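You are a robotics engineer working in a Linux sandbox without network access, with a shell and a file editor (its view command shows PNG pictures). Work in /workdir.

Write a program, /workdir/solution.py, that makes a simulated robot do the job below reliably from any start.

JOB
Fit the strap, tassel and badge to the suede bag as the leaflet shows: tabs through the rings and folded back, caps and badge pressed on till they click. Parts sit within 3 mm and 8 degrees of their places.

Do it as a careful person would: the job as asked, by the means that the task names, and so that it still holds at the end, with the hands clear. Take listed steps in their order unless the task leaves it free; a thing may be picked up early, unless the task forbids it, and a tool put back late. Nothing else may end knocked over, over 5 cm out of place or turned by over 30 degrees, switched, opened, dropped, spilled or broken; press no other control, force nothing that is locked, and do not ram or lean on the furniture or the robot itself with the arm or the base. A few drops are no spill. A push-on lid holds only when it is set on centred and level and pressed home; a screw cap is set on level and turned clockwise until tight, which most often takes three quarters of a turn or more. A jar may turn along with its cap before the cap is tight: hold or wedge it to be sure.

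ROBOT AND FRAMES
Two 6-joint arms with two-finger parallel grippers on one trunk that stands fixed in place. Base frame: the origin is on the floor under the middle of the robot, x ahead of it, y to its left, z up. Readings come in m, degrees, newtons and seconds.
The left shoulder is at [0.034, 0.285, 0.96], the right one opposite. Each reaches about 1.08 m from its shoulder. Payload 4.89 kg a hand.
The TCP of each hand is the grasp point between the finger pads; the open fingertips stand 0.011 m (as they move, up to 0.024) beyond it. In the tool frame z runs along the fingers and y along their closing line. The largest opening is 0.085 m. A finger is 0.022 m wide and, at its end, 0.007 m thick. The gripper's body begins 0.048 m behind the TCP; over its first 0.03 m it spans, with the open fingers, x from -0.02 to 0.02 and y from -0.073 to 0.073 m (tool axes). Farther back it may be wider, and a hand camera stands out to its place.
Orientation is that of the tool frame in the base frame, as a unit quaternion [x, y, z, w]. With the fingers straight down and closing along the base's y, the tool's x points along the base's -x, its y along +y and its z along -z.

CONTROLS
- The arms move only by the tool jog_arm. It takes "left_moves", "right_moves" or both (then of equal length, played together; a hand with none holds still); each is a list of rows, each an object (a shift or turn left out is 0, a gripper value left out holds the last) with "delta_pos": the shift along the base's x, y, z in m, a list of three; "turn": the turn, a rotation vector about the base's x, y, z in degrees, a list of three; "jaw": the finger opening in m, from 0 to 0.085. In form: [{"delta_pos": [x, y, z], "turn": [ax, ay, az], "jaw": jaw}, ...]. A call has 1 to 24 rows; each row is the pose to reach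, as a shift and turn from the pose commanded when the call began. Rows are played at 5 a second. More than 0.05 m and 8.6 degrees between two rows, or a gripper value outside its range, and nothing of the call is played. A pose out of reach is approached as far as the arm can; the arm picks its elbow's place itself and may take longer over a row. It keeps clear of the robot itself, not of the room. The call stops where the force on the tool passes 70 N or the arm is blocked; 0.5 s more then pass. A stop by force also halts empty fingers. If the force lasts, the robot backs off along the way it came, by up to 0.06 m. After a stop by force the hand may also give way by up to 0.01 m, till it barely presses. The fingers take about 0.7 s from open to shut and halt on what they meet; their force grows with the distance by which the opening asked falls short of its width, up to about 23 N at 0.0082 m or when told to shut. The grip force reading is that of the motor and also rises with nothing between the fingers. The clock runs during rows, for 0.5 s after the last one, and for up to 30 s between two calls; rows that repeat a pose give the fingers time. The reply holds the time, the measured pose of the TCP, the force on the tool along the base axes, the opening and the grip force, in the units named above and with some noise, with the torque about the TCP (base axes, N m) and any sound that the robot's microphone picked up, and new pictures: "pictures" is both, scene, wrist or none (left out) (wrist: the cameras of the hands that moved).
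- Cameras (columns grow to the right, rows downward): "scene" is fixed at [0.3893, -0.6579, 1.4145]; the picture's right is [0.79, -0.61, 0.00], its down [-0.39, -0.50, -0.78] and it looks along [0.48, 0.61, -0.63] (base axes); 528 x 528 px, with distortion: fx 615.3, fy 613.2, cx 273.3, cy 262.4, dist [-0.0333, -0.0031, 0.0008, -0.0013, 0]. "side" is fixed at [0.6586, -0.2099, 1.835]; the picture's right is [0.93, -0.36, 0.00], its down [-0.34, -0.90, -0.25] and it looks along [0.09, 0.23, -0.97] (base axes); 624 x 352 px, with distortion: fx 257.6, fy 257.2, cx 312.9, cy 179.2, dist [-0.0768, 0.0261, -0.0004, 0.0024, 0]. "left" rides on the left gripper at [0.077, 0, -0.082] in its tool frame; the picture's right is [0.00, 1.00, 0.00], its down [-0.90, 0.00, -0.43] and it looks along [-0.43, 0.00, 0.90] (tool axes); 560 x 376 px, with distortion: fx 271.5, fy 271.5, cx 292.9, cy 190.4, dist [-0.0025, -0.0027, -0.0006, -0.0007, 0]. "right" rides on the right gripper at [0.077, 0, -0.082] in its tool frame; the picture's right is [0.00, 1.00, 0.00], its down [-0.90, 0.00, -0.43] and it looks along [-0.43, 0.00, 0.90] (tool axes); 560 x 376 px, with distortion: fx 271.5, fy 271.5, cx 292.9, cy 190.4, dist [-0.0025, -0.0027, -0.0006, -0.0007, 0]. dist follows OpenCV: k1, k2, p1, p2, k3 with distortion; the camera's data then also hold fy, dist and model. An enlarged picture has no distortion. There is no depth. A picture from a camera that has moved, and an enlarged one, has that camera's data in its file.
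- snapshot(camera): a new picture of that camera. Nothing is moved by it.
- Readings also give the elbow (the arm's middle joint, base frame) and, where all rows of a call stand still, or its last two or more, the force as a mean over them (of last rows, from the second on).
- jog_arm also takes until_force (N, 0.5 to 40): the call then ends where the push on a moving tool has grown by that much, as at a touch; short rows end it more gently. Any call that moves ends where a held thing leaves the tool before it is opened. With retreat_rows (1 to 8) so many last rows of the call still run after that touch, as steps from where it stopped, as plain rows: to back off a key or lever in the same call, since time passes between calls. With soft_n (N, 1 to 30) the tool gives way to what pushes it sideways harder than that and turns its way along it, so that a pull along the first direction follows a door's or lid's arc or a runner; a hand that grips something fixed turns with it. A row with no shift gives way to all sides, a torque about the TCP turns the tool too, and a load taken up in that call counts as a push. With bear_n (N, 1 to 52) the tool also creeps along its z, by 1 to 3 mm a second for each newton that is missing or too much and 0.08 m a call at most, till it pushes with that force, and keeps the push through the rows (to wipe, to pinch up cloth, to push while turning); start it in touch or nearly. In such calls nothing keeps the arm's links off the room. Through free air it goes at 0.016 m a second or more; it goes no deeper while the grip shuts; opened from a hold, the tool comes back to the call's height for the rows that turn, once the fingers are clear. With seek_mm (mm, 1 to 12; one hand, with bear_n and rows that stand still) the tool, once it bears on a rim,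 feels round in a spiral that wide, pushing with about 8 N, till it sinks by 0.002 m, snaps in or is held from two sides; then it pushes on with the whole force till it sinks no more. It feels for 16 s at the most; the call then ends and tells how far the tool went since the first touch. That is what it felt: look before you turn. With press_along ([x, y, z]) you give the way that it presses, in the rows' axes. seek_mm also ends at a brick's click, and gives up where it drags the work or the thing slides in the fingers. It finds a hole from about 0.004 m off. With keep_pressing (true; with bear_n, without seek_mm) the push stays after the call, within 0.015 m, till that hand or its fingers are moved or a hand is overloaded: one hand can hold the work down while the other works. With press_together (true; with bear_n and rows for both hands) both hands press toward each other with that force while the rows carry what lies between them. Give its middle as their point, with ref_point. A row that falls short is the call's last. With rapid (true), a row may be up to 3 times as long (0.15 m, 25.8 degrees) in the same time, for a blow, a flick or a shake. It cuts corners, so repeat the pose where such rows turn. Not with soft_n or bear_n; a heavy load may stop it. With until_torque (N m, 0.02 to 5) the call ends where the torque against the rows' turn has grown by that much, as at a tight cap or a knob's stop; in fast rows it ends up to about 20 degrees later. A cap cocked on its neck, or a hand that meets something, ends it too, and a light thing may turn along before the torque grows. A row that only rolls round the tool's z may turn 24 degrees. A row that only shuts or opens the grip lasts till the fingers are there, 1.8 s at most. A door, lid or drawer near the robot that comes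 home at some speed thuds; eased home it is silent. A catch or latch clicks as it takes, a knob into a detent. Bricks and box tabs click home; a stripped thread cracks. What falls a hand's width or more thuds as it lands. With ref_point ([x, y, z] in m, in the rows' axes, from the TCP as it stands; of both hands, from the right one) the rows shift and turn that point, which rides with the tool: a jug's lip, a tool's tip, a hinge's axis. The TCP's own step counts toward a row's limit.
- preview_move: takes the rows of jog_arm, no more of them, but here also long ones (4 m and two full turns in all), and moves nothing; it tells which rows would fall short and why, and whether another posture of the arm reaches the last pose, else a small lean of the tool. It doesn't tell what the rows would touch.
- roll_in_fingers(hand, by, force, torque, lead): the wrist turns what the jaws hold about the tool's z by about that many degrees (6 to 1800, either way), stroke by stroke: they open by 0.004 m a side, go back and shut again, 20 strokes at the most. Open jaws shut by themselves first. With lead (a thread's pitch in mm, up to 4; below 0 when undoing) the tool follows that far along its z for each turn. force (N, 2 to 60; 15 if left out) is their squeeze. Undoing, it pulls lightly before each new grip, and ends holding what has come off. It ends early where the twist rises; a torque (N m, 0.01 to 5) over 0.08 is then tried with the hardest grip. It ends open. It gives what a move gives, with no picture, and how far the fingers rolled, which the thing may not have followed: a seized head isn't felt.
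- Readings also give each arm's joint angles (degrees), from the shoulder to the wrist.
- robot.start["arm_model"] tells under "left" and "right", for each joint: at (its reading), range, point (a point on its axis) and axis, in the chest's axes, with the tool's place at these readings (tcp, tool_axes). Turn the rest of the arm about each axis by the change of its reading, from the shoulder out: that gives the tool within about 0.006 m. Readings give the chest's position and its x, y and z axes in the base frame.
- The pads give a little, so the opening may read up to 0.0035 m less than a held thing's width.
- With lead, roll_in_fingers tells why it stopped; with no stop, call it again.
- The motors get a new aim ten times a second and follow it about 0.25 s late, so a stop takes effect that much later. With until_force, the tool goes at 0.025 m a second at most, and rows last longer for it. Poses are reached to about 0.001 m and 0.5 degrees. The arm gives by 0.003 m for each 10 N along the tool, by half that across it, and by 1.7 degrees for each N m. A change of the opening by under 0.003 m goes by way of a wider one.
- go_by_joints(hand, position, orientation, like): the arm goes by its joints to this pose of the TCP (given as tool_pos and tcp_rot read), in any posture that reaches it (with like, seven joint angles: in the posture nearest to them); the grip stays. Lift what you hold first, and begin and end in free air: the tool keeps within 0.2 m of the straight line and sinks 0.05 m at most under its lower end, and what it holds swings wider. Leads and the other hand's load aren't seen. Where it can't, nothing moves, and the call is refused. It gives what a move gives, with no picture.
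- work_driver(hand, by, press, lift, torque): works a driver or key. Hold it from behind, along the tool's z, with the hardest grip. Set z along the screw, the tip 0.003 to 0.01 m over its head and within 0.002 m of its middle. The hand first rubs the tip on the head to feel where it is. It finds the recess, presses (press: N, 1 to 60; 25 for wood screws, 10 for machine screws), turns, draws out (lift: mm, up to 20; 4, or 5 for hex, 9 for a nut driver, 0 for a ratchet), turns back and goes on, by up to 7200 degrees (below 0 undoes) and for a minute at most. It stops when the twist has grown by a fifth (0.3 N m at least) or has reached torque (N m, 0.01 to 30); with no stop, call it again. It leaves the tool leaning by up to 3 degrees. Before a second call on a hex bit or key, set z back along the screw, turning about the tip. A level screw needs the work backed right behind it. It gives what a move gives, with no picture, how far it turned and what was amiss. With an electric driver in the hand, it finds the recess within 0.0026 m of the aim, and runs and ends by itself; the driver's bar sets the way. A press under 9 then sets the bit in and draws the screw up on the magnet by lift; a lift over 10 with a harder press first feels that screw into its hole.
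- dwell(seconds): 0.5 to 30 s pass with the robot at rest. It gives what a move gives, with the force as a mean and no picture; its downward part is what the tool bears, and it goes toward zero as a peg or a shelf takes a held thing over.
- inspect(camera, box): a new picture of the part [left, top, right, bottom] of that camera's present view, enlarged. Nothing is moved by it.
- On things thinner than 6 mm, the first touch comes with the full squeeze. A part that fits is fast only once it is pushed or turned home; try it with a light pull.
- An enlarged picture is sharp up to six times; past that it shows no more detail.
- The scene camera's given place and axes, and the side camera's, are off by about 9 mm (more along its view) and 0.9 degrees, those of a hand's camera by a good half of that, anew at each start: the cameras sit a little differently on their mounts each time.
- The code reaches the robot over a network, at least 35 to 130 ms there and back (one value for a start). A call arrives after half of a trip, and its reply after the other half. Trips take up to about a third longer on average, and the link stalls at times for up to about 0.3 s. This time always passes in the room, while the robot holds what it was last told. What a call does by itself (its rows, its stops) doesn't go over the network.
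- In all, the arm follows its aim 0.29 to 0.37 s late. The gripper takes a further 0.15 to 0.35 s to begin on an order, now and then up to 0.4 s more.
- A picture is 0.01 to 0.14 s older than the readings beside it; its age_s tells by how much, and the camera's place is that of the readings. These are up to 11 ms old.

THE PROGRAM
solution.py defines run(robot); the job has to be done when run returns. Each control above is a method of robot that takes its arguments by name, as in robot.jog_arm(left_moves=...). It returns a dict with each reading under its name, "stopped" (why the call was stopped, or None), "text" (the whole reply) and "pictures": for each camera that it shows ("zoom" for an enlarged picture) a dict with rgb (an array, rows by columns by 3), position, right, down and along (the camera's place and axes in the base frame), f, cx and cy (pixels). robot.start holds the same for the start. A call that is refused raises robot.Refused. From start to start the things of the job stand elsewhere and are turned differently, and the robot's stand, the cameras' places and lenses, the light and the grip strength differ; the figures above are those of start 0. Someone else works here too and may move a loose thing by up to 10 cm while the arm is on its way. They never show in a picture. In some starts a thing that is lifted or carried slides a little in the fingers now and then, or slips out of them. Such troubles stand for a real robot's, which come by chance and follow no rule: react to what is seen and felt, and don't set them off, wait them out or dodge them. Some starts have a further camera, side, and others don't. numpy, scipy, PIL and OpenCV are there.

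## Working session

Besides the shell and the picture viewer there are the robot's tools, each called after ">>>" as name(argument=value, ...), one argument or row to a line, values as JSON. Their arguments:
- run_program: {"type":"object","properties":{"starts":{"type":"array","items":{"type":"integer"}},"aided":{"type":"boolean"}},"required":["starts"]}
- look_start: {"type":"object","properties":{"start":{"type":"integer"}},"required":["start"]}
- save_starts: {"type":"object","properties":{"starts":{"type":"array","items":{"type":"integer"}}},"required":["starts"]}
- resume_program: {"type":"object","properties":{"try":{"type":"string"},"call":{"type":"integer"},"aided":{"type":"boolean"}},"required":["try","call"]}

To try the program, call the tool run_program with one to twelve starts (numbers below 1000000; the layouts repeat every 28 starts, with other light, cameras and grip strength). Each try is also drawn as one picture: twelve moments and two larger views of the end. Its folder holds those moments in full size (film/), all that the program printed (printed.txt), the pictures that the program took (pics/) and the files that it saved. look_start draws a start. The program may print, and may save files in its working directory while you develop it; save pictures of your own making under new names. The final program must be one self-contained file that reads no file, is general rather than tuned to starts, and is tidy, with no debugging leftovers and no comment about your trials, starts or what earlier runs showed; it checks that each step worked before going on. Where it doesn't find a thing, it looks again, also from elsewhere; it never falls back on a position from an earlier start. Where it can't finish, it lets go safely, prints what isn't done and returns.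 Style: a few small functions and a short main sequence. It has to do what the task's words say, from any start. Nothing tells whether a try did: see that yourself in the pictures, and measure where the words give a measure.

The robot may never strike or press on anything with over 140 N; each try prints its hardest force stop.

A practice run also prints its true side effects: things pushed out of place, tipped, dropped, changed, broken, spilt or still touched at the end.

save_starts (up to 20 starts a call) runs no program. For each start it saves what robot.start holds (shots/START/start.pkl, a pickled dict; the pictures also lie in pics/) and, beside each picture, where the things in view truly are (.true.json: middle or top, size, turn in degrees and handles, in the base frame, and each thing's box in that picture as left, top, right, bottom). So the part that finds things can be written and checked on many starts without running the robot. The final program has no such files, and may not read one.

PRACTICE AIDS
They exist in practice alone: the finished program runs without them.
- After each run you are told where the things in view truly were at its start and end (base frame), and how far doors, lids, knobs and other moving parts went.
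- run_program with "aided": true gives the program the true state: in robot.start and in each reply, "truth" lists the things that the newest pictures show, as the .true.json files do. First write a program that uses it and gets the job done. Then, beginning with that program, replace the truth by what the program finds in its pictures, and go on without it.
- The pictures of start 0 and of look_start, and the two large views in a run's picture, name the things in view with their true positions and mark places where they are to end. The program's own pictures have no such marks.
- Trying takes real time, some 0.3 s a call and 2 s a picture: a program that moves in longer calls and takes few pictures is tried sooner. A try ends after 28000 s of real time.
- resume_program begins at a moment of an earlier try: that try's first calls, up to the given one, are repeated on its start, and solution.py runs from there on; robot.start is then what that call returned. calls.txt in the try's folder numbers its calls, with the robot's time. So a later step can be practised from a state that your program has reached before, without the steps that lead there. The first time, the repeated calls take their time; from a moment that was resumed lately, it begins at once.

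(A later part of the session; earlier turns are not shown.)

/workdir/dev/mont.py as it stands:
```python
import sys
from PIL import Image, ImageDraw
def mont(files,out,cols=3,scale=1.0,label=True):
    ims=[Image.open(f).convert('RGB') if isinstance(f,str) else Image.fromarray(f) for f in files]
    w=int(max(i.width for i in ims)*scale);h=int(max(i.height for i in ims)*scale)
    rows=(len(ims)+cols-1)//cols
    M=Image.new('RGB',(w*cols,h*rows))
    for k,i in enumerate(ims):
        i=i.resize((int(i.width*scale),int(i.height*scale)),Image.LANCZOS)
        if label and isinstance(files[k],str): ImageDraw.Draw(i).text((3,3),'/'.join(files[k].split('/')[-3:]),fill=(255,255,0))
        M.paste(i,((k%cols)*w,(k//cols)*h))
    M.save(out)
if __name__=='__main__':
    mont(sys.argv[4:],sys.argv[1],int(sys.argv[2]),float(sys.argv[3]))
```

```bash
cd /workdir && cat src/g_handling.py src/f_strap.py
```

```text
# ---------------------------------------------------------------- taking and putting down

# A part in the fingers: the tool's pose in the part's frame, and the opening.
Load = namedtuple("Load", "part grip width")
LEANS = np.array([-60, -52, -44, -36, -28, -21, -14, -7, 0, 7, 14, 21, 28, 36, 44, 52, 60])
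JAW_PLAY, STRAP_HEADROOM = 0.016, 0.1


def loads_for(hand, pose, part, hold):
    """The grips of one hold that are within reach and give the pads enough to bear on, with their costs."""
    frame = pose @ hold.frame
    slope = np.degrees(np.arcsin(frame[2, 1].clip(-1, 1)))
    lean, offset, depth = np.tile(grid(LEANS, np.arange(-8, 9, 2) / 1000, np.array([0, 1, 2, 3, 4, 6, 9]) / 1000).T, 2)
    side = np.repeat([0, 180], len(lean) // 2)
    tips = shift(*frame[:3, 3]) @ turn(z=heading(frame)) @ turn(x=slope) @ pointing(side, lean) @ shift(offset, 0, depth)
    across, _, beyond_tip = carry(inverse(tips) @ frame, hold.contact).T
    cover = np.mean(np.clip(-np.maximum(np.abs(across) - 0.0105, beyond_tip) / 0.001 + 0.5, 0, 1), 0)
    tools = tips @ shift(z=-tip_length(hold.width))
    costs = (0.004 * np.abs(lean) + (lean / 55) ** 2 + 2 * (1 - cover) + 25 * np.abs(offset) + 0.025 * abs(slope) + 5 * hold.width
             + 0.0006 * np.abs(hand.roll(tools) - hand.roll(hand.pose)))
    above_sole = carry(tools, finger_sections(hold.width)[0][0] * (1, 0, 1))[..., 2].min(1) > carry(pose, part.hull)[:, 2].min() - 0.003
    fit = (cover > 0.45) & above_sole & hand.reaches(tools) & hand.reaches(raised(tools, 0.03)) & (abs(slope) < 42)
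    return inverse(pose) @ tools[fit], costs[fit]


def crowding(plans, tools, hull):
    """A price for how near the hand comes to obstacles at each pose."""
    prices, near = np.zeros(len(tools)), np.ones(len(tools), bool)
    for heights, price in plans:
        near[near] = clearance(heights, tools[near], hull) < 0.0005
        prices[near] = price
    return prices


def priced_plans(bench, but):
    """Plans of the obstacles with ever less margin, each with the price of touching it."""
    plans = [(bench.obstacles(margin, but), price) for margin, price in ((0.006, 0.25), (0.004, 0.5), (0.002, 1.5), (0, 3))]
    return [*plans, (-widened(-plans[-1][0], CELL), np.inf)]


def ways_to_hold(bench, hand, part, pose, but=None):
    """The costs and loads of the ways in which a hand can take a part as it lies, the best first."""
    plans, ways = priced_plans(bench, but), []
    for hold in part.holds:
        grips, costs = loads_for(hand, pose, part, hold)
        costs += crowding(plans, pose @ grips, hand_hull(hold.width, hold.width + JAW_PLAY))
        ways += [(cost, Load(part, grip, hold.width)) for cost, grip in zip(costs, grips) if cost < np.inf]
    return sorted(ways, key=lambda way: way[0])


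def way_to_seat(bench, hand, seat, pose, ways):
    """The best load with which the hand can also bring the part to its seat, and the part's pose on the bag."""
    places, plans = every(seat.pose, seat.part.twins), priced_plans(bench, seat)[:3]
    best = np.inf, None, None
    for batch in itertools.takewhile(lambda batch: batch[0][0] < best[0], batches(ways, 100)):
        grips, width = np.array([load.grip for _, load in batch]), max(load.width for _, load in batch)
        tools = bench.bag @ places @ grips[:, None]
        turned = hand.roll(pose @ grips)[:, None] - hand.roll(tools)
        costs = np.array([cost for cost, _ in batch])[:, None] + 0.0006 * np.abs(turned)
        if seat.tab:
            costs += 0.8 * (grips[:, None, 1, 0] > 0)
        fit = (costs < best[0]) & hand.reaches(tools, 0.01) & hand.reaches(raised(tools, 0.08 if seat.tab else 0.02), 0.01)
        fit &= winding_after(bench, hand, pose, bench.bag @ places, grips[:, None]) < (180 if bench.filled else 330)
        prices = crowding(plans, tools[fit], hand_hull(batch[0][1].width, width + 0.01))
        costs[fit] += np.where(prices < plans[-1][1], prices, np.inf)
        costs[~fit] = np.inf
        way, twin = np.unravel_index(costs.argmin(), costs.shape)
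        best = min(best, (costs[way, twin], batch[way][1], places[twin]), key=lambda choice: choice[0])
    return best[1:]


def take(bench, hand, pose, load):
    """Closes the fingers on a part, after a last look from just above it."""
    part = load.part
    travel(bench, hand, raised(pose @ load.grip, 0.03), load.width + JAW_PLAY, 0.07 if part is RING else 0.018)
    score, pose = refit(part, [hand.look(pose[:3, 3], 0.035 + size_of(part))], pose, (0.01, 0.01, 0, 0, 0, 1))
    if score < 0.6 * LEAST_LIKENESS:
        raise Setback(f"the {part.name} is no longer where it was")
    goal = pose @ load.grip
    for height, within in ((0.012, 0.002), (0.003, 0.001), (0, 0.0007)):
        hand.ease(raised(goal, height), within, until_force=4)
    if gap(hand.pose, goal) > 0.0025:
        raise Setback(f"something keeps the fingers from the {part.name}")
    hand.set_jaw(0)
    if not -0.003 < hand.width - load.width < 0.003:
        raise Setback(f"the fingers did not close on the {part.name} as meant")
    bench.note_lying(part, pose, False)
    ahead, _, deeper = (inverse(goal) @ hand.pose)[:3, 3]
    hand.load = load._replace(grip=load.grip @ shift(ahead, 0, deeper))


def release(hand, play=JAW_PLAY, back=0.022):
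    """Opens the fingers and draws them back."""
    hand.set_jaw(min(WIDEST, hand.width + play))
    hand.load = None
    hand.move(raised(hand.pose @ shift(z=-back), 0.004), step=0.012)


def check_grip(hand, view):
    """Measures how the part sits in the fingers, as far as one picture shows it: across the line of sight."""
    part, pose = hand.load.part, view.tool @ inverse(hand.load.grip)
    x, _, z = carry(inverse(view.tool), pose[:3, 3]) - hand.mount[:3, 3]
    axes = view.tool @ turn(y=np.degrees(np.arctan2(x, z)))
    seeds = shift(*np.outer(axes[:3, 0], np.arange(-8, 9) / 1000)) @ pose
    firm = search(part.shape, [view], seeds, (0.001, 0.0003, 0, 0.1, 0.1, 0.1), 0.001, 0.0002, axes)
    swung = search(part.shape, [view], seeds, (0.003, 0.0003, 0, 1, 5, 1), 0.002, 0.0002, axes)
    score, pose = swung if swung[0] > 1.2 * firm[0] else firm
    if score < 0.5 * LEAST_LIKENESS:
        raise Setback(f"the {part.name} does not sit well in the fingers")
    hand.load = hand.load._replace(grip=inverse(pose) @ view.tool)
    view.blank_out(carry(pose, 1.05 * part.hull))


def way_to_right(bench, hand, pose, ways, wish):
    """A load and a pose to put the part down in: as nearly face up, and unwound, as the hand can turn it at one go."""
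    part, ways = ways[0][1].part, ways[:3000]
    grips = np.array([load.grip for _, load in ways])
    angles = np.arange(-170, 181, 10)
    attitudes = np.concatenate([turn(x=angles), turn(y=angles)])
    ups, hull = attitudes[:, 2, :3].T, hand_hull(ways[0][1].width, ways[0][1].width + JAW_PLAY)
    sole = np.min(part.hull @ ups, 0)
    drop = (sole - np.vstack([np.min(carry(batch, hull) @ ups, 1) for batch in batches(grips, 200)])).clip(0)
    lean = np.degrees(np.arccos(np.clip(-grips[:, :3, 2] @ ups, -1, 1)))
    costs = (np.array([cost for cost, _ in ways])[:, None] + (lean / 55) ** 2 + 150 * drop + np.where(lean > 66, np.inf, 0)
             + np.interp(tilt(attitudes), [0, 25, 40, 60, 90, 110, 180], [0, 0.2, 0.8, 4, 4, 6, 12]))
    if part is RING:
        costs += 0.05 * (tilt(attitudes) - 50).clip(0) + 5 * ups[1].clip(0)
    spot, heights = bench.free_spot(hand, wish), bench.obstacles(0.008)
    yaws, best = np.arange(-180, 180, 10), (np.inf, None, None)
    for way, attitude in zip(*np.unravel_index(np.argsort(costs, None)[:1500], costs.shape)):
        if costs[way, attitude] >= best[0]:
            break
        lift = drop[way, attitude] - sole[attitude] + 0.001
        places = raised(shift(*spot), lift) @ turn(z=heading(pose) + yaws) @ attitudes[attitude]
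        strain = winding_after(bench, hand, pose, places, grips[way]) if bench.lay else np.abs(yaws) * (1 if part is RING else 0.05)
        totals = costs[way, attitude] + 0.01 * strain
        fit = (totals < best[0]) & hand.reaches(places @ grips[way], 0.015)
        fit[fit] = clearance(heights, places[fit] @ grips[way], hull) > 0.0005
        if fit.any():
            best = totals[fit].min(), ways[way][1], places[fit][totals[fit].argmin()]
    if best[1] is None:
        raise Setback(f"there is no way to lay the {part.name} down better")
    return best[1:]


def put_down(bench, hand, place):
    goal = place @ hand.load.grip
    travel(bench, hand, raised(goal, 0.012), headroom=STRAP_HEADROOM if hand.load.part is RING else 0.018)
    for height in (0.003, 0):
        hand.ease(raised(goal, height), 0.001, until_force=3)
    bench.lead = hand, place[:3, 3]
    bench.note_lying(hand.load.part, place, True)
    release(hand, back=0.015 + 0.6 * size_of(hand.load.part))


def fetch(bench, seats, found=None):
    """Finds a part for one of some seats, lays it face up if need be and picks it up.
    Returns the hand, the seat and the pose that the part is to have on the bag."""
    part = seats[0].part
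    for _ in range(5):
        hand, pose = found or locate(bench, part)
        ways, found, bench.lay = ways_to_hold(bench, hand, part, pose), None, None
        if not ways:
            bench.duds.append((pose @ part.heart)[:3, 3])
            raise Astray(f"the fingers cannot get at the {part.name}")
        seat = read_strap(bench, hand, pose, seats) if part is RING else seats[0]
        load, place = way_to_seat(bench, hand, seat, pose, ways if tilt(pose) < 60 else [])
        if load:
            take(bench, hand, pose, load)
            return hand, seat, place
        wish = carry(bench.bag @ seat.pose, (0, 0.13, 0)) if part is RING else pose[:3, 3]
        load, place = way_to_right(bench, hand, pose, ways, wish)
        take(bench, hand, pose, load)
        put_down(bench, hand, place)
    raise Astray(f"the {part.name} will not lie face up")


# ---------------------------------------------------------------- following the strap

# How the strap lies: where its middle and its far end are, and by how many degrees it is wound up.
Lay = namedtuple("Lay", "middle far_end winding")


def link_fit(view, poses):
    """The logarithm of how well a picture shows a link of the strap at each pose."""
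    rim, shown, _, weights, miss = view.match(STRAP_LINK, poses)
    borders, spine = view.pixels(rim), view.project(carry(poses, STRAP_LINK.place * (0, 1, 0)))
    across = unit(spine[:, 1:2] - spine[:, :1])[..., ::-1] * (1, -1)
    outside = borders + 4 * across * np.sign(np.sum(across * (borders - spine), -1, keepdims=True))
    found = weights / (1 + (miss / 0.0015) ** 2) * (1 - 0.7 * view.sample(view.colour("strap"), outside))
    return np.log((np.where(shown, found, 0.4).mean(1) + 0.25) * colour_likeness(STRAP_LINK, [view], poses) ** 1.5 + 0.02)


def follow_strap(bench, views, ring, seat, chance):
    """Follows the strap link by link from a ring that is taken to be a seat's. Returns a score and the links' poses."""
    side = -np.sign(seat.pose[0, 3])
    chains, scores, strains = (ring @ STRAP_END)[None, None], np.zeros(1), np.zeros((1, 3))
    for at_ease in STRAP_AT_EASE * (1, side, side):
        parents = chance.integers(len(chains), size=3000)
        changes = chance.laplace(size=(len(parents), 3))
        strains = strains[parents] * (0.8, 0.5, 0) + changes * (14, 6.5, 2.5)
        half_turns = turn(*(at_ease + strains).T / 2)
        links = chains[parents, -1] @ half_turns @ shift(y=LINK)
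        borders = carry(links, STRAP_LINK.place)
        sunk = np.max((TABLE - borders[..., 2]).clip(0) * on_plan(bench.table, borders - (0.015, 0, 0)), 1)
        scores = (scores[parents] + np.mean([link_fit(view, links) for view in views], 0) - 100 * sunk
                  - 0.04 * np.abs(changes).sum(1) - np.sum((strains / (250, 50, 18)) ** 2, 1))
        kept = np.argsort(0.15 * chance.gumbel(size=len(scores)) - scores)[:150]
        chains = np.concatenate([chains[parents[kept]], (links @ half_turns)[kept, None]], 1)
        scores, strains = scores[kept], strains[kept]
    return np.exp(scores.max() / len(STRAP_AT_EASE)), chains[scores.argmax()]


def winding(links):
    """Twist plus writhe of the strap in degrees, with its ends led straight up. It is 0 for a strap at ease."""
    def solid_angle(a, b, c):
        return 2 * np.arctan2(np.sum(a * np.cross(b, c), -1), 1 + np.sum(a * b + b * c + c * a, -1))

    twist = turn_between(np.eye(4), inverse(links[:-1]) @ links[1:])[:, 1].sum()
    spine = np.array([raised(links[0], 9), *links, raised(links[-1], 9)])[:, :3, 3]
    chords = unit(spine[None] - spine[:, None])
    first, second, third, fourth = chords[:-1, :-1], chords[1:, :-1], chords[1:, 1:], chords[:-1, 1:]
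    return twist + np.degrees(np.triu(solid_angle(first, second, third) + solid_angle(first, third, fourth), 2).sum())


def read_strap(bench, hand, ring, seats):
    """Looks at the strap from three sides and notes how it lies. Returns the one of some seats that a ring belongs on."""
    middle = (carry(ring, (0, 0.06, 0)) - hand.base) * (1, 1, 0)
    middle = hand.base + unit(middle) * min(np.linalg.norm(middle), 0.72)
    views = []
    for yaw in (-100, 0, 100)[::1 if hand.roll(hand.pose) > 0 else -1]:
        travel(bench, hand, at_height(shift(*middle), TABLE + 0.32) @ turn(z=yaw) @ shift(-0.12) @ pointing(0), WIDEST)
        views.append(hand.look())
    hung = [bench.bag @ seat.tab.root @ turn(z=180) for seat in RING_SEATS if seat not in seats and seat in bench.filled]
    chance, readings = np.random.default_rng(0), []
    for seat in itertools.islice(itertools.cycle(seats), 4):
        score, links = follow_strap(bench, views, ring, seat, chance)
        readings.append((score * all(gap(links[-1] @ shift(y=0.04), end) < 0.045 for end in hung), seat, np.array([*links[:-1], *hung])))
    score, seat, links = max(readings, key=lambda reading: reading[0])
    bench.lay = Lay(*links[[len(links) // 2, -1], :3, 3], winding(links)) if score > (0.2 if hung else 0.35) else None
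    return seat


def spin(pose):
    """The bearing that a ring's bar would have with the strap's end swung straight down."""
    bar, along = pose[..., :3, 0], pose[..., :3, 1]
    return bearing(bar + along * bar[..., 2:] / (1.001 - along[..., 2:]))


def winding_after(bench, hand, pose, places, grips):
    """How far the strap is wound up once a hand has brought a ring from where it lies to each place."""
    rolled = hand.roll(pose @ grips) - hand.roll(places @ grips)
    if bench.lay is None:
        return 0 * rolled
    before, after = (bearing(poses[..., :3, 3] - bench.lay.far_end) for poses in (pose, places))
    return np.abs(bench.lay.winding + rolled + wrapped(spin(places) - spin(pose) - rolled) - 2 * wrapped(after - before))
```

```bash
cd /workdir && cat src/f_finding.py; cat dev/tr.sh; ls; ls runs* 2>/dev/null | head -3
```

```text
# ---------------------------------------------------------------- finding the bag

FLAT, LOOSE, FREE = (0.01, 0.01, 0.00003, 0, 0, 10), (0.01, 0.01, 0.003, 6, 6, 10), (0.02, 0.02, 0.02, 3, 3, 5)
LEAST_LIKENESS, SURE_LIKENESS = 0.3, 0.44


def find_flat(shape, views, colour, z):
    """The likeness and pose of a large thing that lies level with its top at height z."""
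    cells = CELLS[::8, ::8] + (z - TABLE) * UP
    plan = cv2.GaussianBlur(colour_plan(views, colour, cells).clip(0), (0, 0), 3)
    peaks = plan == ndimage.maximum_filter(plan, 7)
    middles = cells[peaks][np.argsort(-plan[peaks])[:3]]
    seeds = scattered(every(shift(*middles.T), turn(z=np.arange(0, 360, 12))), 0.06, 0.015)
    seeds = seeds[np.argsort(-colour_likeness(shape, views, seeds))[:200]]
    score, pose = max((search(shape, [view], seeds, (0.02, 0.02, 0.005, 0.5, 0.5, 10), 0.012, 0.001) for view in views),
                      key=lambda fit: fit[0] * likeness(shape, views, fit[1], 0.01)[0])
    return score, shift(*pose[:2, 3], z) @ turn(z=heading(pose))


def balance_colours(view):
    """Takes the camera's colour cast from the table."""
    view.hand.cast = np.median(view.tints[(view.colour("table") > 0.15) & (view.tints[..., 0] < 0)], 0) - COLOURS["table"][:2]
    view.maps.clear()


def survey(bench):
    """Overlooks the table with both hands, and finds the bag and the board."""
    park(bench, bench.body.hands)
    views = [hand.look() for hand in bench.body.hands]
    for view in views:
        balance_colours(view)
    for hand in (*bench.body.hands, None):
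        bag_score, bag = find_flat(BAG, views, "suede", BAG_TOP)
        board_score, board = find_flat(BOARD, views, "wood", BOARD_TOP)
        if min(bag_score, board_score) > LEAST_LIKENESS:
            bench.bag, bench.board = bag, board
            bench.map_table(views)
            return
        if hand:
            hand.move(shift(0.05, -0.25 * hand.sign) @ hand.rest)
            views.append(hand.look())
            park(bench, [hand])
    raise Setback("the bag or the board is not to be seen")


def calibrate(bench, hand):
    """Learns how the camera sits on the hand, from views of the bag with the wrist rolled three ways."""
    views, fits = [], []
    for roll, lean in ((-120, 0), (0, 20), (120, 0)):
        travel(bench, hand, viewpoint(bench, hand, carry(bench.bag, (0, 0.02, 0)), 0.14, roll, lean), WIDEST)
        views.append(hand.look())
        fits.append(search(BAG, views[-1:], scattered(bench.bag, 0.016, 0.008, [-0.008, 0, 0.008]), FREE, 0.006, 0.0004))
    edges = [view.match(BAG, pose[None]) for view, (_, pose) in zip(views, fits)]
    points = [carry(inverse(pose) @ view.pose, rim[0]) for view, (_, pose), (rim, *_) in zip(views, fits, edges)]

    def poses(values):
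        return MOUNT @ shift(*values[:3] / 100) @ turn(*values[3:6]), bench.bag @ shift(*values[6:8] / 10) @ turn(z=10 * values[8])

    def misses(values):
        mount, bag = poses(values)
        return np.concatenate([values, *(
            (np.sum(planes * carry(inverse(view.tool @ mount) @ bag, rim), -1) * weights / 0.001)[shown & (miss < 0.0006)]
            for view, rim, (_, shown, planes, weights, miss) in zip(views, points, edges))])

    before = hand.mount
    hand.mount, bag = poses(least_squares(misses, np.zeros(9)).x)
    if min(likeness(BAG, [view], bag, 0.0005)[0] / max(score, 0.4) for view, (score, _) in zip(views, fits)) < 0.75:
        hand.mount = before
        raise Setback("the views of the bag do not agree")
    bench.bag = bag


def track_bag(bench, view):
    """Brings the bag's pose and the folds of its tabs up to date."""
    seeds = scattered(bench.bag @ turn(z=[-3, 0, 3]), 0.01, 0.002)
    score, pose = search(BAG, [view], seeds, (0.01, 0.01, 0, 0, 0, 3), 0.002, 0.0004)
    if score < 0.8 * LEAST_LIKENESS:
        raise Setback("the bag is not where it was")
    bench.bag = pose


def measure_fold(bench, view, tab):
    """By how many degrees a tab that is not yet folded leans over."""
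    folds = np.arange(-28, 66.0)
    bench.folds[tab] = folds[np.argmax(likeness(tab.shape, [view], bench.bag @ tab.blade(folds), 0.0005))]
    return bench.folds[tab]


# ---------------------------------------------------------------- finding parts

def size_of(part):
    return 2 * np.linalg.norm(part.hull, axis=1).max()


def lying_poses(part, points, rests):
    """For each point of the ground, the poses in which a part may lie over it."""
    yaws = turn(z=np.arange(0, 360, 45 if part is CAP else 18))
    return every(shift(*np.transpose(points)), yaws, rests, inverse(part.heart))


def passing_through(plan):
    """How much of what a plan shows runs on to both sides of each cell, as a strap does but at its ends."""
    offsets = CELL * np.mgrid[-22:23, -22:23]
    radius = np.hypot(*offsets) + 1e-9
    band = 1.0 * (np.abs(radius - 0.037) < 0.007)
    total, *lopsided = (cv2.filter2D(plan, -1, kernel) for kernel in (band, *(band * offsets / radius)))
    return total - np.hypot(*lopsided)


def look_past_fitted(bench, hand, *focus):
    """A view in which the parts that are fitted already are blanked out."""
    view = hand.look(*focus)
    for seat in bench.filled:
        view.blank_out(carry(bench.bag @ seat.pose, 1.15 * seat.part.hull))
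    return view


def is_hung(bench, part, pose):
    return any(gap(pose @ inverse(seat.pose) @ seat.tab.root, bench.bag @ seat.tab.root) < 0.025
               for seat in bench.filled if seat.part is part and seat.tab)


def spots(bench, view, part):
    """Points of the ground where a picture may show a loose part, the likeliest first."""
    cells = np.dstack([CELLS[..., :2], bench.ground()])
    on_bag = cells[..., 2] > RAIL_TOP + 0.01
    plans = [colour_plan([view], part.colour, cells + 0.007 * UP, hulls) for hulls in ([], bench.bag_hulls())]
    plan = cv2.GaussianBlur(np.where(on_bag, *plans).clip(0), (0, 0), 1.7)
    plan -= cv2.morphologyEx(plan, cv2.MORPH_OPEN, np.ones((17, 17)))
    plan *= bench.table & (bench.tall < TABLE + 0.01) & (CELLS[..., 0] < 1.1)
    if part is CAP:
        plan *= widened(colour_plan([view], "red", cells + 0.007 * UP), 0.008) < 0.5
    if part is RING:
        fill_hull(plan, plan_pixels(carry(bench.bag, grid([-0.165, 0.165], [-0.12, 0.09], 0))), 0)
    ridge = (plan > 0.12) & (plan > 0.9 * widened(plan, 0.006))
    if part is RING:
        plan /= 1 + (passing_through(plan * (plan > 0.08) * ~on_bag) / 8).clip(0, 4)
    points = thinned(cells[ridge][np.argsort(-plan[ridge])], 0.007)[:240]
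    if not len(points):
        return points
    scores = likeness(part.shape, [view], lying_poses(part, points, part.rests), 0.002).reshape(len(points), -1).max(1)
    return points[np.argsort(-scores * np.sqrt(on_plan(plan, points)) / (1 + on_plan(on_bag, points)))]


def thinned(points, spacing):
    chosen = []
    while len(points):
        chosen.append(points[0])
        points = beyond(points, points[0], spacing)
    return np.reshape(chosen, (-1, 3))


def beyond(points, middle, radius):
    return points[np.linalg.norm((points - middle)[:, :2], axis=1) > radius]


def sharpness(view, point):
    """How closely the edges of a picture can be expected to fit."""
    return max(0.0002, np.linalg.norm(view.pose[:3, 3] - point) / view.focal)


def refit(part, views, poses, freedom, spread=0.003):
    """The likeness and pose of a part that lies about as given."""
    seeds = scattered(poses, spread, 0.0015)
    return search(part.shape, views, seeds, freedom, 0.0015, sharpness(views[-1], seeds[0, :3, 3]))


def evidence(part, views, fit):
    """A fit counts for more, the more of the part's outline it accounts for."""
    score, pose = fit
    return score * np.sqrt(sum(view.match(part.shape, pose[None])[1].sum() for view in views))


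def fit_lying(part, views, points):
    """The likeness and pose of a part that lies in any way over one of some points of the ground."""
    fits = []
    for rest in part.rests:
        rough = search(part.shape, views, lying_poses(part, points, rest), FLAT, 0.003, 0.001)[1]
        reverse = shift(*rough[:3, 3]) @ turn(z=180) @ shift(*-rough[:3, 3]) @ rough
        fits += [refit(part, views, pose, FLAT) for pose in (rough, reverse)]
    score, pose = max(fits, key=lambda fit: evidence(part, views, fit))
    askew = refit(part, views, every(pose, turn(*grid([-10, 0, 10], [-14, 0, 14], 0).T)), LOOSE, 0.0015)
    return askew if part is not CAP and askew[0] > 1.15 * score else (score, pose)


def sightings(bench, hand, part, wanted):
    """The poses of so many loose parts of a kind as the hand's camera shows from where it is."""
    points, fits = spots(bench, look_past_fitted(bench, hand), part), []
    for dud in bench.duds:
        points = beyond(points, dud, 0.012)
    for rank in range(6):
        if not len(points) or sum(score > SURE_LIKENESS * 0.85 ** rank for score, _ in fits) >= wanted:
            break
        near = points[np.linalg.norm(points - points[0], axis=1) < 0.45 * size_of(part)]
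        score, pose = fit_lying(part, [look_past_fitted(bench, hand, points[0], 0.03 + 1.5 * size_of(part))], near)
        points = beyond(points, points[0], 0.005 + 0.25 * size_of(part))
        if score > 0.8 * LEAST_LIKENESS and all(gap(pose, other) > 0.3 * size_of(part) for _, other in fits):
            points = beyond(points, (pose @ part.heart)[:3, 3], 0.01 + 0.25 * size_of(part))
            fits.append((score * 0.85 ** rank, pose))
    return [pose for _, pose in sorted(fits, key=lambda fit: -fit[0])[:wanted]]


def lookouts(bench, part):
    """The hands and poses from which to look for a part, the most promising first."""
    if bench.lead:
        hand, point = bench.lead
        yield hand, viewpoint(bench, hand, point, 0.1)
    for hand in bench.body.hands[::1 if part is RING else -1]:
        yield hand, hand.rest
        for x, y, lean in ((0.74, 0.1, 5), (0.74, 0.56, 5), (0.88, 0.3, 10)):
            yield hand, shift(x, y * hand.sign, 1.08) @ pointing(0, lean)


def close_views(bench, hand, part, pose):
    """Yields a growing list of close views of a part, each from another side."""
    views, roll = [], hand.roll(hand.pose)
    while True:
        travel(bench, hand, viewpoint(bench, hand, pose[:3, 3], 0.07 + 0.4 * size_of(part), roll), 0.06)
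        views.append(look_past_fitted(bench, hand, pose[:3, 3], 0.035 + size_of(part)))
        yield views
        roll = hand.roll(hand.pose) - np.copysign(90, hand.roll(hand.pose))


def examine(bench, hand, part, pose):
    """The pose of a part as close views show it, or None; one is enough if it plainly lies face up."""
    heart = (pose @ part.heart)[:3, 3]
    points = heart + grid([-0.005, 0, 0.005], [-0.005, 0, 0.005], 0)
    points[:, 2] = on_plan(bench.ground(), points)
    for views in close_views(bench, hand, part, pose):
        score, pose = fit_lying(part, views, points)
        if score < 0.4 * len(views) * LEAST_LIKENESS or is_hung(bench, part, pose):
            bench.duds.append(heart)
            return None
        if len(views) > 1 or (tilt(pose) < 1 and score > SURE_LIKENESS):
            bench.lead = hand, heart
            return pose


def locate(bench, part):
    """A hand that sees a loose part of a kind, and how that part lies. Of the two rings, one that lies face up goes first."""
    for hand, lookout in lookouts(bench, part):
        travel(bench, hand, lookout, WIDEST)
        poses = sightings(bench, hand, part, 2 if part is RING and not bench.filled else 1)
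        for rough in sorted(poses, key=lambda pose: tilt(pose) // 60):
            pose = examine(bench, hand, part, rough)
            if pose is not None:
                return hand, pose
    bench.duds.clear()
    raise Astray(f"no loose {part.name} is to be seen")
#!/bin/sh
# tr.sh run from-pattern [lines]
sed -n "/$2/,\$p" /workdir/runs/$1/trace.txt | grep -v "ways_to_hold\|track_bag\|examine\| way_to_seat Load\|search\|(59[0-9]\.\|(60[0-9]\.. -*3[56].* 11[67]" | sed 's/  */ /g; s/stopped in row/stop/' | awk '/look . pic/{printf "p%s ",$NF;next}{print}' | cut -c1-${4:-210} | head -${3:-60}
bak
build.sh
dev
pics
runs
shots
solution.py
src
src_old
start0
v
002_start0
003_start0
004_start0
```

```bash
cd /workdir && cat dev/trace.py; cat dev/x.py
```

```text
# ---- dev only
import time, pickle, re, functools, traceback, builtins
np.set_printoptions(precision=4,suppress=True,linewidth=200)
class Dev: pass
D=Dev(); D.f=open('trace.txt','w'); D.n=0; D.t=0; D.truth=[]; D.known={}; D.views=[]; D.stack=[]; D.t0=time.time(); D.bench=None; D.part='cap'; D.res=[]
def log(*a): builtins.print(f'{D.n} t{D.t:.0f}',' '*len(D.stack),*a,file=D.f,flush=True)
def print(*a): builtins.print(f'[{D.n} t{D.t:.0f}]',*[x[:60] if str(x).startswith('Not done') else x for x in a]); log('!!',*a)
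def mm(v): return '('+' '.join(f'{1000*x:.1f}' for x in v)+')'
def ps(P): return f'{mm(P[:3,3])}y{heading(P):.1f}t{tilt(P):.0f}'
def fmt(r):
    if isinstance(r,np.ndarray) and r.shape==(4,4): return ps(r)
    if isinstance(r,Load): return f'Load[{mm(r.grip[:3,3])} z{r.grip[:3,2].round(2)} x{r.grip[:3,0].round(1)} w{r.width}]'
    if isinstance(r,Hand): return r.side
    if isinstance(r,(Seat,Tab,Part)): return r.name
    if isinstance(r,(float,np.floating)): return f'{r:.3f}'
    if isinstance(r,tuple): return ' '.join(map(fmt,r))
    if isinstance(r,(list,np.ndarray)): return f'n={len(r)}'
    return '' if r is None or isinstance(r,(Bench,View,Shape)) else str(r)[:40]
class Spy:
    def __init__(s,robot): s._r=robot; s.start=robot.start; s.Refused=robot.Refused; D.truth=robot.start.get('truth',[])
    def __getattr__(s,name):
        def f(**k):
            r=getattr(s._r,name)(**k); D.n+=1; D.t=r.get('t',D.t); D.truth=r.get('truth',D.truth)
            if 't' in r:
                ex=[re.sub(r'the force on the tool changed.*','F',l)[:110] for l in r['text'].split('\n') if not l.startswith(('left_','right_','chest','t:','left joints','right joints'))]
                for h in ('left','right'):
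                    if h+'_moves' in k and (ex or np.abs(r[h+'_contact_force']).max()>2.2 or 'delta_pos' not in k[h+'_moves'][0] and k[h+'_moves'][0]['jaw']==0): log('.',h[0],mm(r[h+'_tool_pos']),'F',r[h+'_contact_force'],'w',r[h+'_width'],*ex)
                for h in D.bench.body.hands if D.bench else ():
                    if h.side+'_moves' in k and h.load: D.part=h.load.part.name
            return r
        return f
def tpose(t): return shift(*t['centre'])@turn(z=t.get('yaw',0))
def tbag():
    for t in D.truth:
        if 'bag' in t['name']: D.known['bag']=at_height(tpose(t)@shift(y=-0.005),BAG_TOP)
    return D.known.get('bag')
def tnear(name,p):
    c=[t for t in D.truth if name in t['name']]
    if not c: return ''
    t=min(c,key=lambda t:np.linalg.norm(t['centre']-p)); return f"TRUE d{mm(t['centre']-p)}y{t.get('yaw')}t{t.get('tilt')}"
def ident(P):
    for v in D.views[::-1]:
        for t in v['truth']:
            if 'own_corners' in t: return 'LRRL'[np.linalg.norm(t['own_corners']-carry(P,(0,.02,0)),axis=1).argmin()]
    return '?'
def trel(*names):
    B=D.bench.bag if D.bench.bag is not None else tbag()
    if B is None: return ''
    o=[]
    for t in D.truth:
        q=carry(inverse(B),t['centre'])
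        if any(n in t['name'] for n in names) and np.abs(q).max()<0.2: o.append(f"{t['name'][:9]} {t['now']}" if 'now' in t else f"{t['name'].split()[-1]} {mm(q)}y{wrapped(t.get('yaw',0)-heading(B)):.0f}t{t.get('tilt')}")
    return 'TRUE '+'; '.join(o) if o else ''
def traced(name,enter=False,extra=None):
    fn=globals()[name]
    @functools.wraps(fn)
    def g(*a,**k):
        if enter: log('>',name,*map(fmt,a))
        D.stack.append(name)
        try: r=fn(*a,**k)
        finally: D.stack.pop()
        if not enter or extra or r is not None: log(name,fmt(r),extra(r,*a) if extra else '')
        return r
    globals()[name]=g
_look=Hand.look
def look(self,*a):
    v=_look(self,*a); log('look',self.side[0],'pic',len(D.views))
    D.views.append(dict(n=D.n,side=self.side,tool=v.tool,focal=v.focal,centre=v.centre,width=self.width,mount=self.mount,cast=self.cast,stack=list(D.stack),truth=D.truth,bag=D.bench.bag,board=D.bench.board,load=self.load and (self.load.part.name,self.load.grip))); return v
Hand.look=look
_play=Body.play
def play(self,routes,*a,**k):
    o={h:h.pose for h in routes}; r=_play(self,routes,*a,**k)
    for h,p in routes.items(): D.res.append((D.n,h.side,len(p),gap(o[h],p[-1]),gap(p[-2],p[-1]) if len(p)>1 else 0,(h.pose-p[-1])[:3,3],bool(r['stopped']),list(D.stack)))
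    return r
Body.play=play
_search=search
def search(*a,**k):
    r=_search(*a,**k)
    if D.stack and D.stack[-1] in('check_grip','track_bag','calibrate','take','seat_error','aim','push_home'): log('search',f'{r[0]:.2f}',ps(inverse(a[1][0].tool)@r[1]) if D.stack[-1]=='check_grip' else ps(r[1]))
    return r
def install():
    G=globals(); state=lambda r,b,s,*a: trel(s.part.name,*(['tab'] if s.tab else []))
    for n,e,x in (('survey',False,lambda r,b: ps(b.bag)+trel('bag')),('calibrate',False,lambda r,b,h: mm((inverse(MOUNT)@h.mount)[:3,3])+ps(b.bag)+trel('bag')),
        ('lead_bag',True,lambda r,b,p:'goal '+ps(p[-1])),('track_bag',False,lambda r,b,v:trel('bag')),('measure_fold',False,lambda *a:trel('tab')),
        ('fit_lying',False,lambda r,p,*a:tnear(p.name,r[1][:3,3])),('examine',False,None),('ways_to_hold',False,None),('way_to_seat',False,None),('way_to_right',False,None),('take',True,None),
        ('check_grip',False,lambda r,h,v:tnear(h.load.part.name,(v.tool@inverse(h.load.grip))[:3,3])),('put_down',True,lambda r,b,h,p:tnear(D.part,p[:3,3])),('let_go',True,None),
        ('thread',True,None),('fold',True,None),('press_on',True,state),('seat_error',False,state),('nudge',True,None),('push_home',True,None),('hang_out',True,None),('aim',False,None),('read_strap',False,lambda r,b,h,p,s:f'{b.lay and round(b.lay.winding)} TRUE '+ident(p)),('follow_strap',False,lambda r,*a:f'{a[3].name[18:23]} {winding(r[1]):.0f}'),('press_tab',False,lambda r,b,h,t:b.folds[t])):
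        if n in G: traced(n,e,x)
    _init=Bench.__init__
    def init(self,robot): _init(self,robot); D.bench=self
    Bench.__init__=init
    _attempt=attempt
    def att(bench,name,*a):
        pickle.dump(dict(name=name,hands={h.side:(h.mount,h.cast,h.offset,{k:v for k,v in h.lens.items()}) for h in bench.body.hands},bag=bench.bag,folds=list(bench.folds.values()),filled=[s.name for s in bench.filled]),open(f'state{D.n}.pkl','wb'))
        log('=====',name)
        if D.stop and D.stop in name: return False
        return _attempt(bench,name,*a)
    G['attempt']=att
D.stop=None; D.main=run
def run(robot):
    install()
    try: D.main(Spy(robot))
    except Exception: print(traceback.format_exc()[-400:] if "Exception: done" not in traceback.format_exc() else "")
    finally: pickle.dump(D.res,open('res.pkl','wb')); pickle.dump(D.views,open('views.pkl','wb')); print('real',round(time.time()-D.t0),'pics',len(D.views))
D.stop='press on'
```

```bash
cd /workdir && sh dev/tr.sh 020_start8 "hang the strap" 110 190 | grep -v follow_strap
```

```text
31 t66 ===== hang the strap
p13 p14 34 t68 fit_lying 0.521 (649.9 309.8 745.0)y-227.9t0 TRUE d(-1.9 0.2 0.0)y132.0t0
p15 35 t68 fit_lying 0.601 (725.8 428.0 745.0)y-190.4t0 TRUE d(-0.8 0.0 0.0)y169.0t0
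p16 37 t73 fit_lying 0.547 (648.1 309.6 745.0)y-227.9t0 TRUE d(-0.1 0.4 -0.0)y132.0t0
43 t84 read_strap strap ring on the right-hand tab -145 TRUE R
43 t84 > take left (648.1 309.6 745.0)y-227.9t0 Load[(-0.0 15.0 19.6) z[-0. 0. -1.] x[ 0. -1. -0.] w0.024]
p20 53 t101 . l (638.5 301.0 764.8) F [-0.4, -0.1, 0.6] w 0.0241
53 t101 > thread left strap ring on the right-hand tab (90.0 101.2 5.0)y0.0t0
p21 57 t112 measure_fold 0.000 TRUE right lea 0.3; middle le -15.2; left leat 0.4
57 t112 check_grip TRUE d(0.3 0.2 -0.4)y2.0t1
63 t124 . l (809.4 172.2 820.4) F [0.1, 0.9, 2.3] w 0.0241
p22 69 t131 seat_error (1.7 0.7 0.0)y-2.2t20 TRUE ring (92.0 101.5 4.0)y-3t11; right lea 51.3; middle le -15.2; left leat 0.4
p23 p24 72 t135 fit_lying 0.599 (724.0 422.8 745.0)y-181.2t0 TRUE d(-1.0 0.2 -0.0)y178.0t0
p25 74 t139 fit_lying 0.548 (723.2 422.0 745.0)y-181.3t0 TRUE d(-0.2 1.0 -0.0)y178.0t0
80 t151 read_strap strap ring on the left-hand tab -37 TRUE L
80 t151 > take left (723.2 422.0 745.0)y-181.3t0 Load[(0.0 15.0 19.6) z[ 0. 0. -1.] x[-0. -1. -0.] w0.024]
p29 89 t170 . l (722.4 408.6 764.9) F [-0.5, -0.2, 0.8] w 0.0241
89 t170 > thread left strap ring on the left-hand tab (-90.0 101.2 5.0)y0.0t0
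p30 93 t179 measure_fold 1.000 TRUE left leat 0.4; middle le -15.3; right lea 51.5
93 t179 check_grip TRUE d(-0.2 -0.3 0.2)y1.0t0
99 t191 . l (628.8 161.8 825.6) F [0.2, -0.8, 2.4] w 0.0241
p31 107 t200 seat_error (2.5 1.3 0.0)y-2.8t10 TRUE ring (-87.6 103.1 4.0)y-4t8; ring (90.4 97.6 8.0)y3t14; left leat 52.3; middle le -15.4; right lea 51.6
107 t200 ===== untwist the strap
p32 109 t201 seat_error (2.4 1.3 0.0)y-2.8t10 TRUE ring (-87.7 102.8 4.0)y-4t8; ring (90.2 97.6 8.0)y3t14; left leat 52.3; middle le -15.4; right lea 51.6
115 t211 read_strap strap ring on the left-hand tab 23 TRUE L
121 t224 read_strap strap ring on the left-hand tab 28 TRUE L
121 t224 > take left (632.1 154.7 801.0)y-0.8t10 Load[(-0.0 11.1 22.3) z[ 0. 0.17 -0.98] x[-0. -1. -0.2] w0.024]
p39 130 t240 . l (631.9 170.5 820.2) F [0.0, -0.5, 0.7] w 0.0241
130 t240 > thread left strap ring on the left-hand tab (-90.0 101.2 5.0)y0.0t0
p40 133 t245 measure_fold 65.000 TRUE left leat 0.4; middle le -15.4; right lea 51.7
133 t245 check_grip TRUE d(0.3 0.8 0.1)y2.0t2
138 t256 . l (630.0 166.1 824.9) F [1.1, -2.1, 3.7] w 0.0241
139 t257 . l (629.2 166.0 824.7) F [2.7, 0.1, 5.3] w 0.0241
p41 143 t262 seat_error (-0.5 1.0 0.0)y2.4t2 TRUE ring (-90.7 101.1 7.0)y2t10; ring (90.2 96.7 8.0)y4t16; left leat 55.6; middle le -15.5; right lea 51.9
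143 t262 !! untwist the strap: the strap was twisted
143 t262 > let_go 
p42 p43 148 t268 survey (724.6 55.7 796.0)y2.2t0TRUE bag (-1.5 4.4 -21.0)y-0t0
p44 150 t273 seat_error (-0.1 1.1 0.0)y2.7t10 TRUE ring (-90.7 101.1 7.0)y2t10; ring (90.2 96.7 8.0)y4t16; left leat 55.6; middle le -15.5; right lea 51.9
156 t283 read_strap strap ring on the left-hand tab 38 TRUE L
162 t296 read_strap strap ring on the left-hand tab 33 TRUE L
162 t296 > take left (629.5 154.3 801.0)y4.7t10 Load[(0.0 11.1 22.3) z[ 0. 0.17 -0.98] x[-0. -1. -0.2] w0.024]
p51 172 t312 . l (628.2 170.0 821.2) F [-1.3, 0.1, -0.1] w 0.0251
172 t312 > thread left strap ring on the left-hand tab (-90.0 101.2 5.0)y0.0t0
p52 175 t318 measure_fold 64.000 TRUE left leat 2.2; middle le -15.5; right lea 51.9
175 t318 check_grip TRUE d(-0.0 -1.9 1.6)y3.0t11
178 t325 . l (629.1 121.2 842.9) F [-0.2, -0.5, -1.1] w 0.0245 stop 7 (left hand): F
178 t325 !! untwist the strap: the left hand did not get through: stop 7 (left hand): the force on the tool changed by as much as was asked; the commanded pose now lies on the row's line, as
178 t325 > let_go 
178 t325 > put_down left (718.0 316.0 745.2)y2.3t0
184 t335 put_down TRUE d(13.0 -0.0 2.8)y-135.0t178
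p53 p54 187 t339 survey (724.8 55.4 796.0)y2.1t0TRUE bag (-1.7 4.6 -21.0)y-0t0
p55 p56 190 t343 fit_lying 0.415 (611.2 377.4 756.5)y-116.2t104 TRUE d(119.8 -61.4 -8.5)y-135.0t179
p57 192 t346 fit_lying 0.241 (621.5 372.8 754.3)y-116.1t126 TRUE d(109.5 -56.8 -6.3)y-135.0t179
p58 194 t350 fit_lying 0.189 (619.7 376.7 753.4)y-113.5t102 TRUE d(111.3 -60.7 -5.4)y-135.0t179
p59 p60 197 t354 fit_lying 0.190 (813.4 176.1 753.0)y41.4t135 TRUE d(-10.4 -25.1 49.0)y22.0t14
p61 198 t354 fit_lying 0.466 (735.1 314.4 745.0)y44.7t180 TRUE d(-4.1 1.6 3.0)y-135.0t179
p62 200 t359 fit_lying 0.463 (730.2 316.3 747.2)y45.2t179 TRUE d(0.8 -0.3 0.8)y-135.0t179
p63 202 t362 fit_lying 0.411 (730.7 316.5 746.8)y45.9t178 TRUE d(0.3 -0.5 1.2)y-135.0t179
208 t374 read_strap strap ring on the left-hand tab 7 TRUE L
208 t374 way_to_seat 
208 t374 way_to_right Load[(0.0 7.6 -20.2) z[-0. 0.59 0.81] x[ 0. -0.8 0.6] w0.024] (692.0 240.0 774.0)y-114.1t90 
208 t374 > take left (730.7 316.5 746.8)y45.9t178 Load[(0.0 7.6 -20.2) z[-0. 0.59 0.81] x[ 0. -0.8 0.6] w0.024]
p67 216 t392 . l (726.8 322.3 767.1) F [0.0, 0.4, 0.6] w 0.0238
216 t392 > put_down left (692.0 240.0 774.0)y-114.1t90
217 t394 . l (713.3 305.0 875.4) F [-0.7, 0.3, -0.3] w 0.0 heard: thud stop 9 (left hand): the held thing left the tool; the commanded pose is now the measured one
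217 t394 !! untwist the strap: the strap ring slipped out of the fingers
217 t394 > let_go 
p68 p69 222 t402 survey (725.1 55.0 796.0)y2.1t0TRUE bag (-1.9 5.1 -21.0)y-0t0
p70 p71 225 t405 fit_lying 0.395 (619.3 301.8 756.0)y-80.1t90 TRUE d(117.7 16.2 -9.0)y99.0t1
p72 227 t408 fit_lying 0.187 (641.8 300.6 756.0)y77.6t90 TRUE d(95.2 17.4 -9.0)y99.0t1
p73 229 t412 fit_lying 0.161 (634.4 300.0 754.2)y-81.0t121 TRUE d(102.6 18.0 -7.2)y99.0t1
p74 p75 232 t416 fit_lying 0.295 (814.6 179.2 753.6)y33.2t50 TRUE d(-11.6 -27.2 47.4)y21.0t13
p76 233 t416 fit_lying 0.195 (616.3 305.6 756.0)y-111.3t90 TRUE d(120.7 12.4 -9.0)y99.0t1
p77 234 t416 fit_lying 0.226 (652.5 313.9 755.8)y-83.8t98 TRUE d(84.5 4.1 -8.8)y99.0t1
p78 236 t422 fit_lying 0.255 (806.4 180.5 756.0)y37.9t137 TRUE d(-3.4 -28.5 45.0)y21.0t13
p79 238 t425 fit_lying 0.154 (814.4 172.5 755.2)y-269.6t102 TRUE d(-11.4 -20.5 45.8)y21.0t13
p80 p81 241 t429 fit_lying 0.262 (807.7 194.9 753.0)y40.1t45 TRUE d(-4.7 -42.9 48.0)y21.0t13
p82 242 t429 fit_lying 0.265 (627.8 365.1 757.1)y-112.5t96 TRUE d(109.2 -47.1 -10.1)y99.0t1
p83 243 t429 fit_lying 0.420 (639.0 298.6 753.9)y-80.1t60 TRUE d(98.0 19.4 -6.9)y99.0t1
p84 245 t435 fit_lying 0.204 (645.5 303.2 753.0)y-78.9t135 TRUE d(91.5 14.8 -6.0)y99.0t1
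p85 247 t439 fit_lying 0.143 (661.5 300.1 756.7)y79.8t102 TRUE d(75.5 17.9 -9.7)y99.0t1
p86 p87 250 t443 fit_lying 0.231 (776.0 199.2 756.0)y15.6t90 TRUE d(27.0 -47.2 45.0)y21.0t13
```

```bash
cd /workdir && python dev/rv.py 3 0.8 020_start8:33,34,35,45,46,47 && sh dev/tr.sh 020_start10 "hang the strap" 150 170 | grep -v "follow_strap\|fit_lying 0.[0-3]" | head -70
```

```text
29 t60 ===== hang the strap
p13 p14 32 t62 fit_lying 0.485 (708.3 178.9 745.0)y-230.6t0 TRUE d(-1.3 -0.9 -0.0)y128.0t0
p15 33 t62 fit_lying 0.527 (720.5 324.4 745.0)y-167.0t0 TRUE d(-1.5 -0.4 -0.0)y-168.0t0
p16 35 t68 fit_lying 0.546 (707.0 178.0 745.0)y-231.3t0 TRUE d(0.0 0.0 0.0)y128.0t0
41 t80 read_strap strap ring on the right-hand tab -174 TRUE R
41 t80 > take left (707.0 178.0 745.0)y-231.3t0 Load[(0.0 15.0 19.6) z[ 0. 0. -1.] x[ 0. -1. -0.] w0.024]
p20 49 t94 . l (696.5 169.6 764.6) F [-0.7, -0.3, 0.3] w 0.0239
49 t94 > thread left strap ring on the right-hand tab (90.0 101.2 5.0)y0.0t0
p21 53 t105 measure_fold 0.000 TRUE right lea 0.0; middle le 0.3; left leat 0.1
53 t105 check_grip TRUE d(0.2 0.1 -0.2)y0.0t0
59 t117 . l (827.5 -0.5 821.6) F [-2.5, -0.9, 3.4] w 0.0239
60 t118 . l (827.2 -0.3 821.5) F [1.1, -1.1, 3.6] w 0.0239
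p22 64 t123 seat_error (3.2 -0.3 0.0)y-12.1t2 TRUE ring (93.3 100.7 5.0)y-12t5; right lea 52.6; middle le 0.3; left leat 0.1
p23 p24 67 t128 fit_lying 0.523 (720.6 324.7 745.0)y-166.8t0 TRUE d(-1.6 -0.7 0.0)y-167.0t0
p25 69 t132 fit_lying 0.550 (719.2 323.4 745.0)y-166.7t0 TRUE d(-0.2 0.6 0.0)y-167.0t0
75 t144 read_strap strap ring on the left-hand tab -29 TRUE L
75 t144 > take left (719.2 323.4 745.0)y-166.7t0 Load[(0.0 15.0 19.6) z[ 0. 0. -1.] x[-0. -1. -0.] w0.024]
p29 82 t160 . l (721.8 309.5 765.1) F [-0.2, 0.3, -0.3] w 0.024
82 t160 > thread left strap ring on the left-hand tab (-90.0 101.2 5.0)y0.0t0
p30 86 t169 measure_fold 0.000 TRUE left leat 0.1; middle le 0.3; right lea 52.8
86 t169 check_grip TRUE d(-0.6 -0.6 -0.5)y-1.0t1
p31 95 t184 seat_error (1.4 1.6 0.0)y0.1t10 TRUE ring (-88.5 103.4 4.0)y0t9; ring (87.5 97.5 8.0)y8t17; left leat 52.7; middle le 0.3; right lea 52.9
95 t184 ===== untwist the strap
p32 97 t186 seat_error (1.4 1.6 0.0)y-0.0t10 TRUE ring (-88.7 103.4 4.0)y0t9; ring (87.3 97.4 8.0)y8t17; left leat 52.7; middle le 0.3; right lea 52.9
103 t196 read_strap strap ring on the left-hand tab 36 TRUE L
109 t209 read_strap strap ring on the left-hand tab 34 TRUE L
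109 t209 > take left (648.1 -12.5 801.0)y-0.1t10 Load[(-0.0 11.1 22.3) z[ 0. 0.17 -0.98] x[-0. -1. -0.2] w0.024]
p39 117 t224 . l (647.6 2.1 820.8) F [0.8, 0.0, 1.3] w 0.0243
117 t224 > thread left strap ring on the left-hand tab (-90.0 101.2 5.0)y0.0t0
p40 120 t229 measure_fold -2.000 TRUE left leat -1.8; middle le 0.3; right lea 52.9
120 t229 check_grip TRUE d(-0.0 0.9 -1.5)y0.0t2
p41 129 t244 seat_error (1.0 -1.5 -0.0)y-0.5t20 TRUE ring (-89.9 99.9 7.0)y0t11; ring (87.1 96.2 8.0)y9t18; left leat 49.8; middle le 0.3; right lea 53.1
129 t244 !! untwist the strap: the strap was twisted
129 t244 > let_go 
p42 p43 134 t251 survey (735.7 -114.1 796.0)y0.7t0TRUE bag (1.3 3.1 -21.0)y-1t0
p44 136 t256 seat_error (1.4 -1.8 -0.0)y-0.3t30 TRUE ring (-89.7 100.3 7.0)y0t11; ring (87.3 96.7 8.0)y9t18; left leat 49.8; middle le 0.3; right lea 53.1
142 t266 read_strap strap ring on the left-hand tab 35 TRUE L
142 t266 !! untwist the strap: the fingers cannot get at the strap ring
142 t266 > let_go 
p48 p49 147 t276 survey (735.8 -114.2 796.0)y0.7t0TRUE bag (1.2 3.2 -21.0)y-1t0
164 t301 read_strap strap ring on the left-hand tab None TRUE R
164 t301 way_to_seat 
164 t301 way_to_right Load[(12.6 23.4 -14.0) z[-0.66 -0.12 0.74] x[ 0.1 -1. -0.1] w0.0225] (716.0 142.0 763.6)y17.0t90 
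164 t301 > take left (831.2 20.5 753.0)y17.0t135 Load[(12.6 23.4 -14.0) z[-0.66 -0.12 0.74] x[ 0.1 -1. -0.1] w0.0225]
p61 167 t313 !! untwist the strap: the strap ring is no longer where it was
167 t313 > let_go 
p62 p63 172 t320 survey (735.8 -114.3 796.0)y0.7t0TRUE bag (1.2 3.3 -21.0)y-1t0
p114 248 t438 seat_error (-4.2 -3.2 0.0)y11.4t10 TRUE ring (-89.6 99.8 7.0)y-0t11; ring (87.4 95.7 9.0)y12t22; right lea 19.3; middle le 0.3; left leat 49.9
254 t448 read_strap strap ring on the right-hand tab None TRUE R
254 t448 > take left (822.4 -16.8 801.0)y11.4t10 Load[(0.0 13.8 23.6) z[ 0. 0.05 -1. ] x[-0. -1. -0.1] w0.024]
p118 263 t466 . l (820.9 -3.6 822.1) F [0.1, 0.4, 0.5] w 0.026
263 t466 > hang_out left
265 t476 > thread left strap ring on the right-hand tab (90.0 101.2 5.0)y0.0t0
p119 268 t480 measure_fold 2.000 TRUE right lea 2.3; middle le 0.3; left leat -25.0
268 t480 !! untwist the strap: the strap ring does not sit well in the fingers
268 t480 > let_go 
268 t480 > put_down left (820.0 114.0 745.0)y0.0t0
271 t485 . l (820.8 127.6 772.2) F [-0.8, 0.0, 0.7] w 0.026 stop 2 (left hand): F
272 t486 . l (820.9 127.5 772.1) F [-0.3, -0.5, 0.0] w 0.026 stop 2 (left hand): F
274 t490 put_down TRUE d(28.0 -4.0 10.0)y-160.0t113
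p120 p121 277 t494 survey (739.9 -107.8 796.0)y-1.7t0TRUE bag (1.0 3.8 -21.0)y-0t0
p124 281 t498 fit_lying 0.476 (792.0 294.2 743.5)y-228.4t154 TRUE d(-3.0 -7.2 2.5)y-42.0t180
p125 283 t502 fit_lying 0.441 (788.5 286.3 745.0)y-221.3t180 TRUE d(0.5 0.7 1.0)y-42.0t180
p126 285 t506 fit_lying 0.425 (788.6 286.5 745.0)y-221.8t180 TRUE d(0.4 0.5 1.0)y-42.0t180
291 t517 read_strap strap ring on the left-hand tab -1 TRUE L
291 t517 way_to_seat 
291 t517 way_to_right Load[(0.0 8.8 -21.8) z[-0. 0.36 0.93] x[ 0. -0.9 0.4] w0.024] (720.0 126.0 774.4)y-51.8t100 
291 t517 > take left (788.6 286.5 745.0)y-221.8t180 Load[(0.0 8.8 -21.8) z[-0. 0.36 0.93] x[ 0. -0.9 0.4] w0.024]
p130 299 t532 . l (782.2 278.9 766.6) F [-0.2, -0.5, 0.2] w 0.024
```

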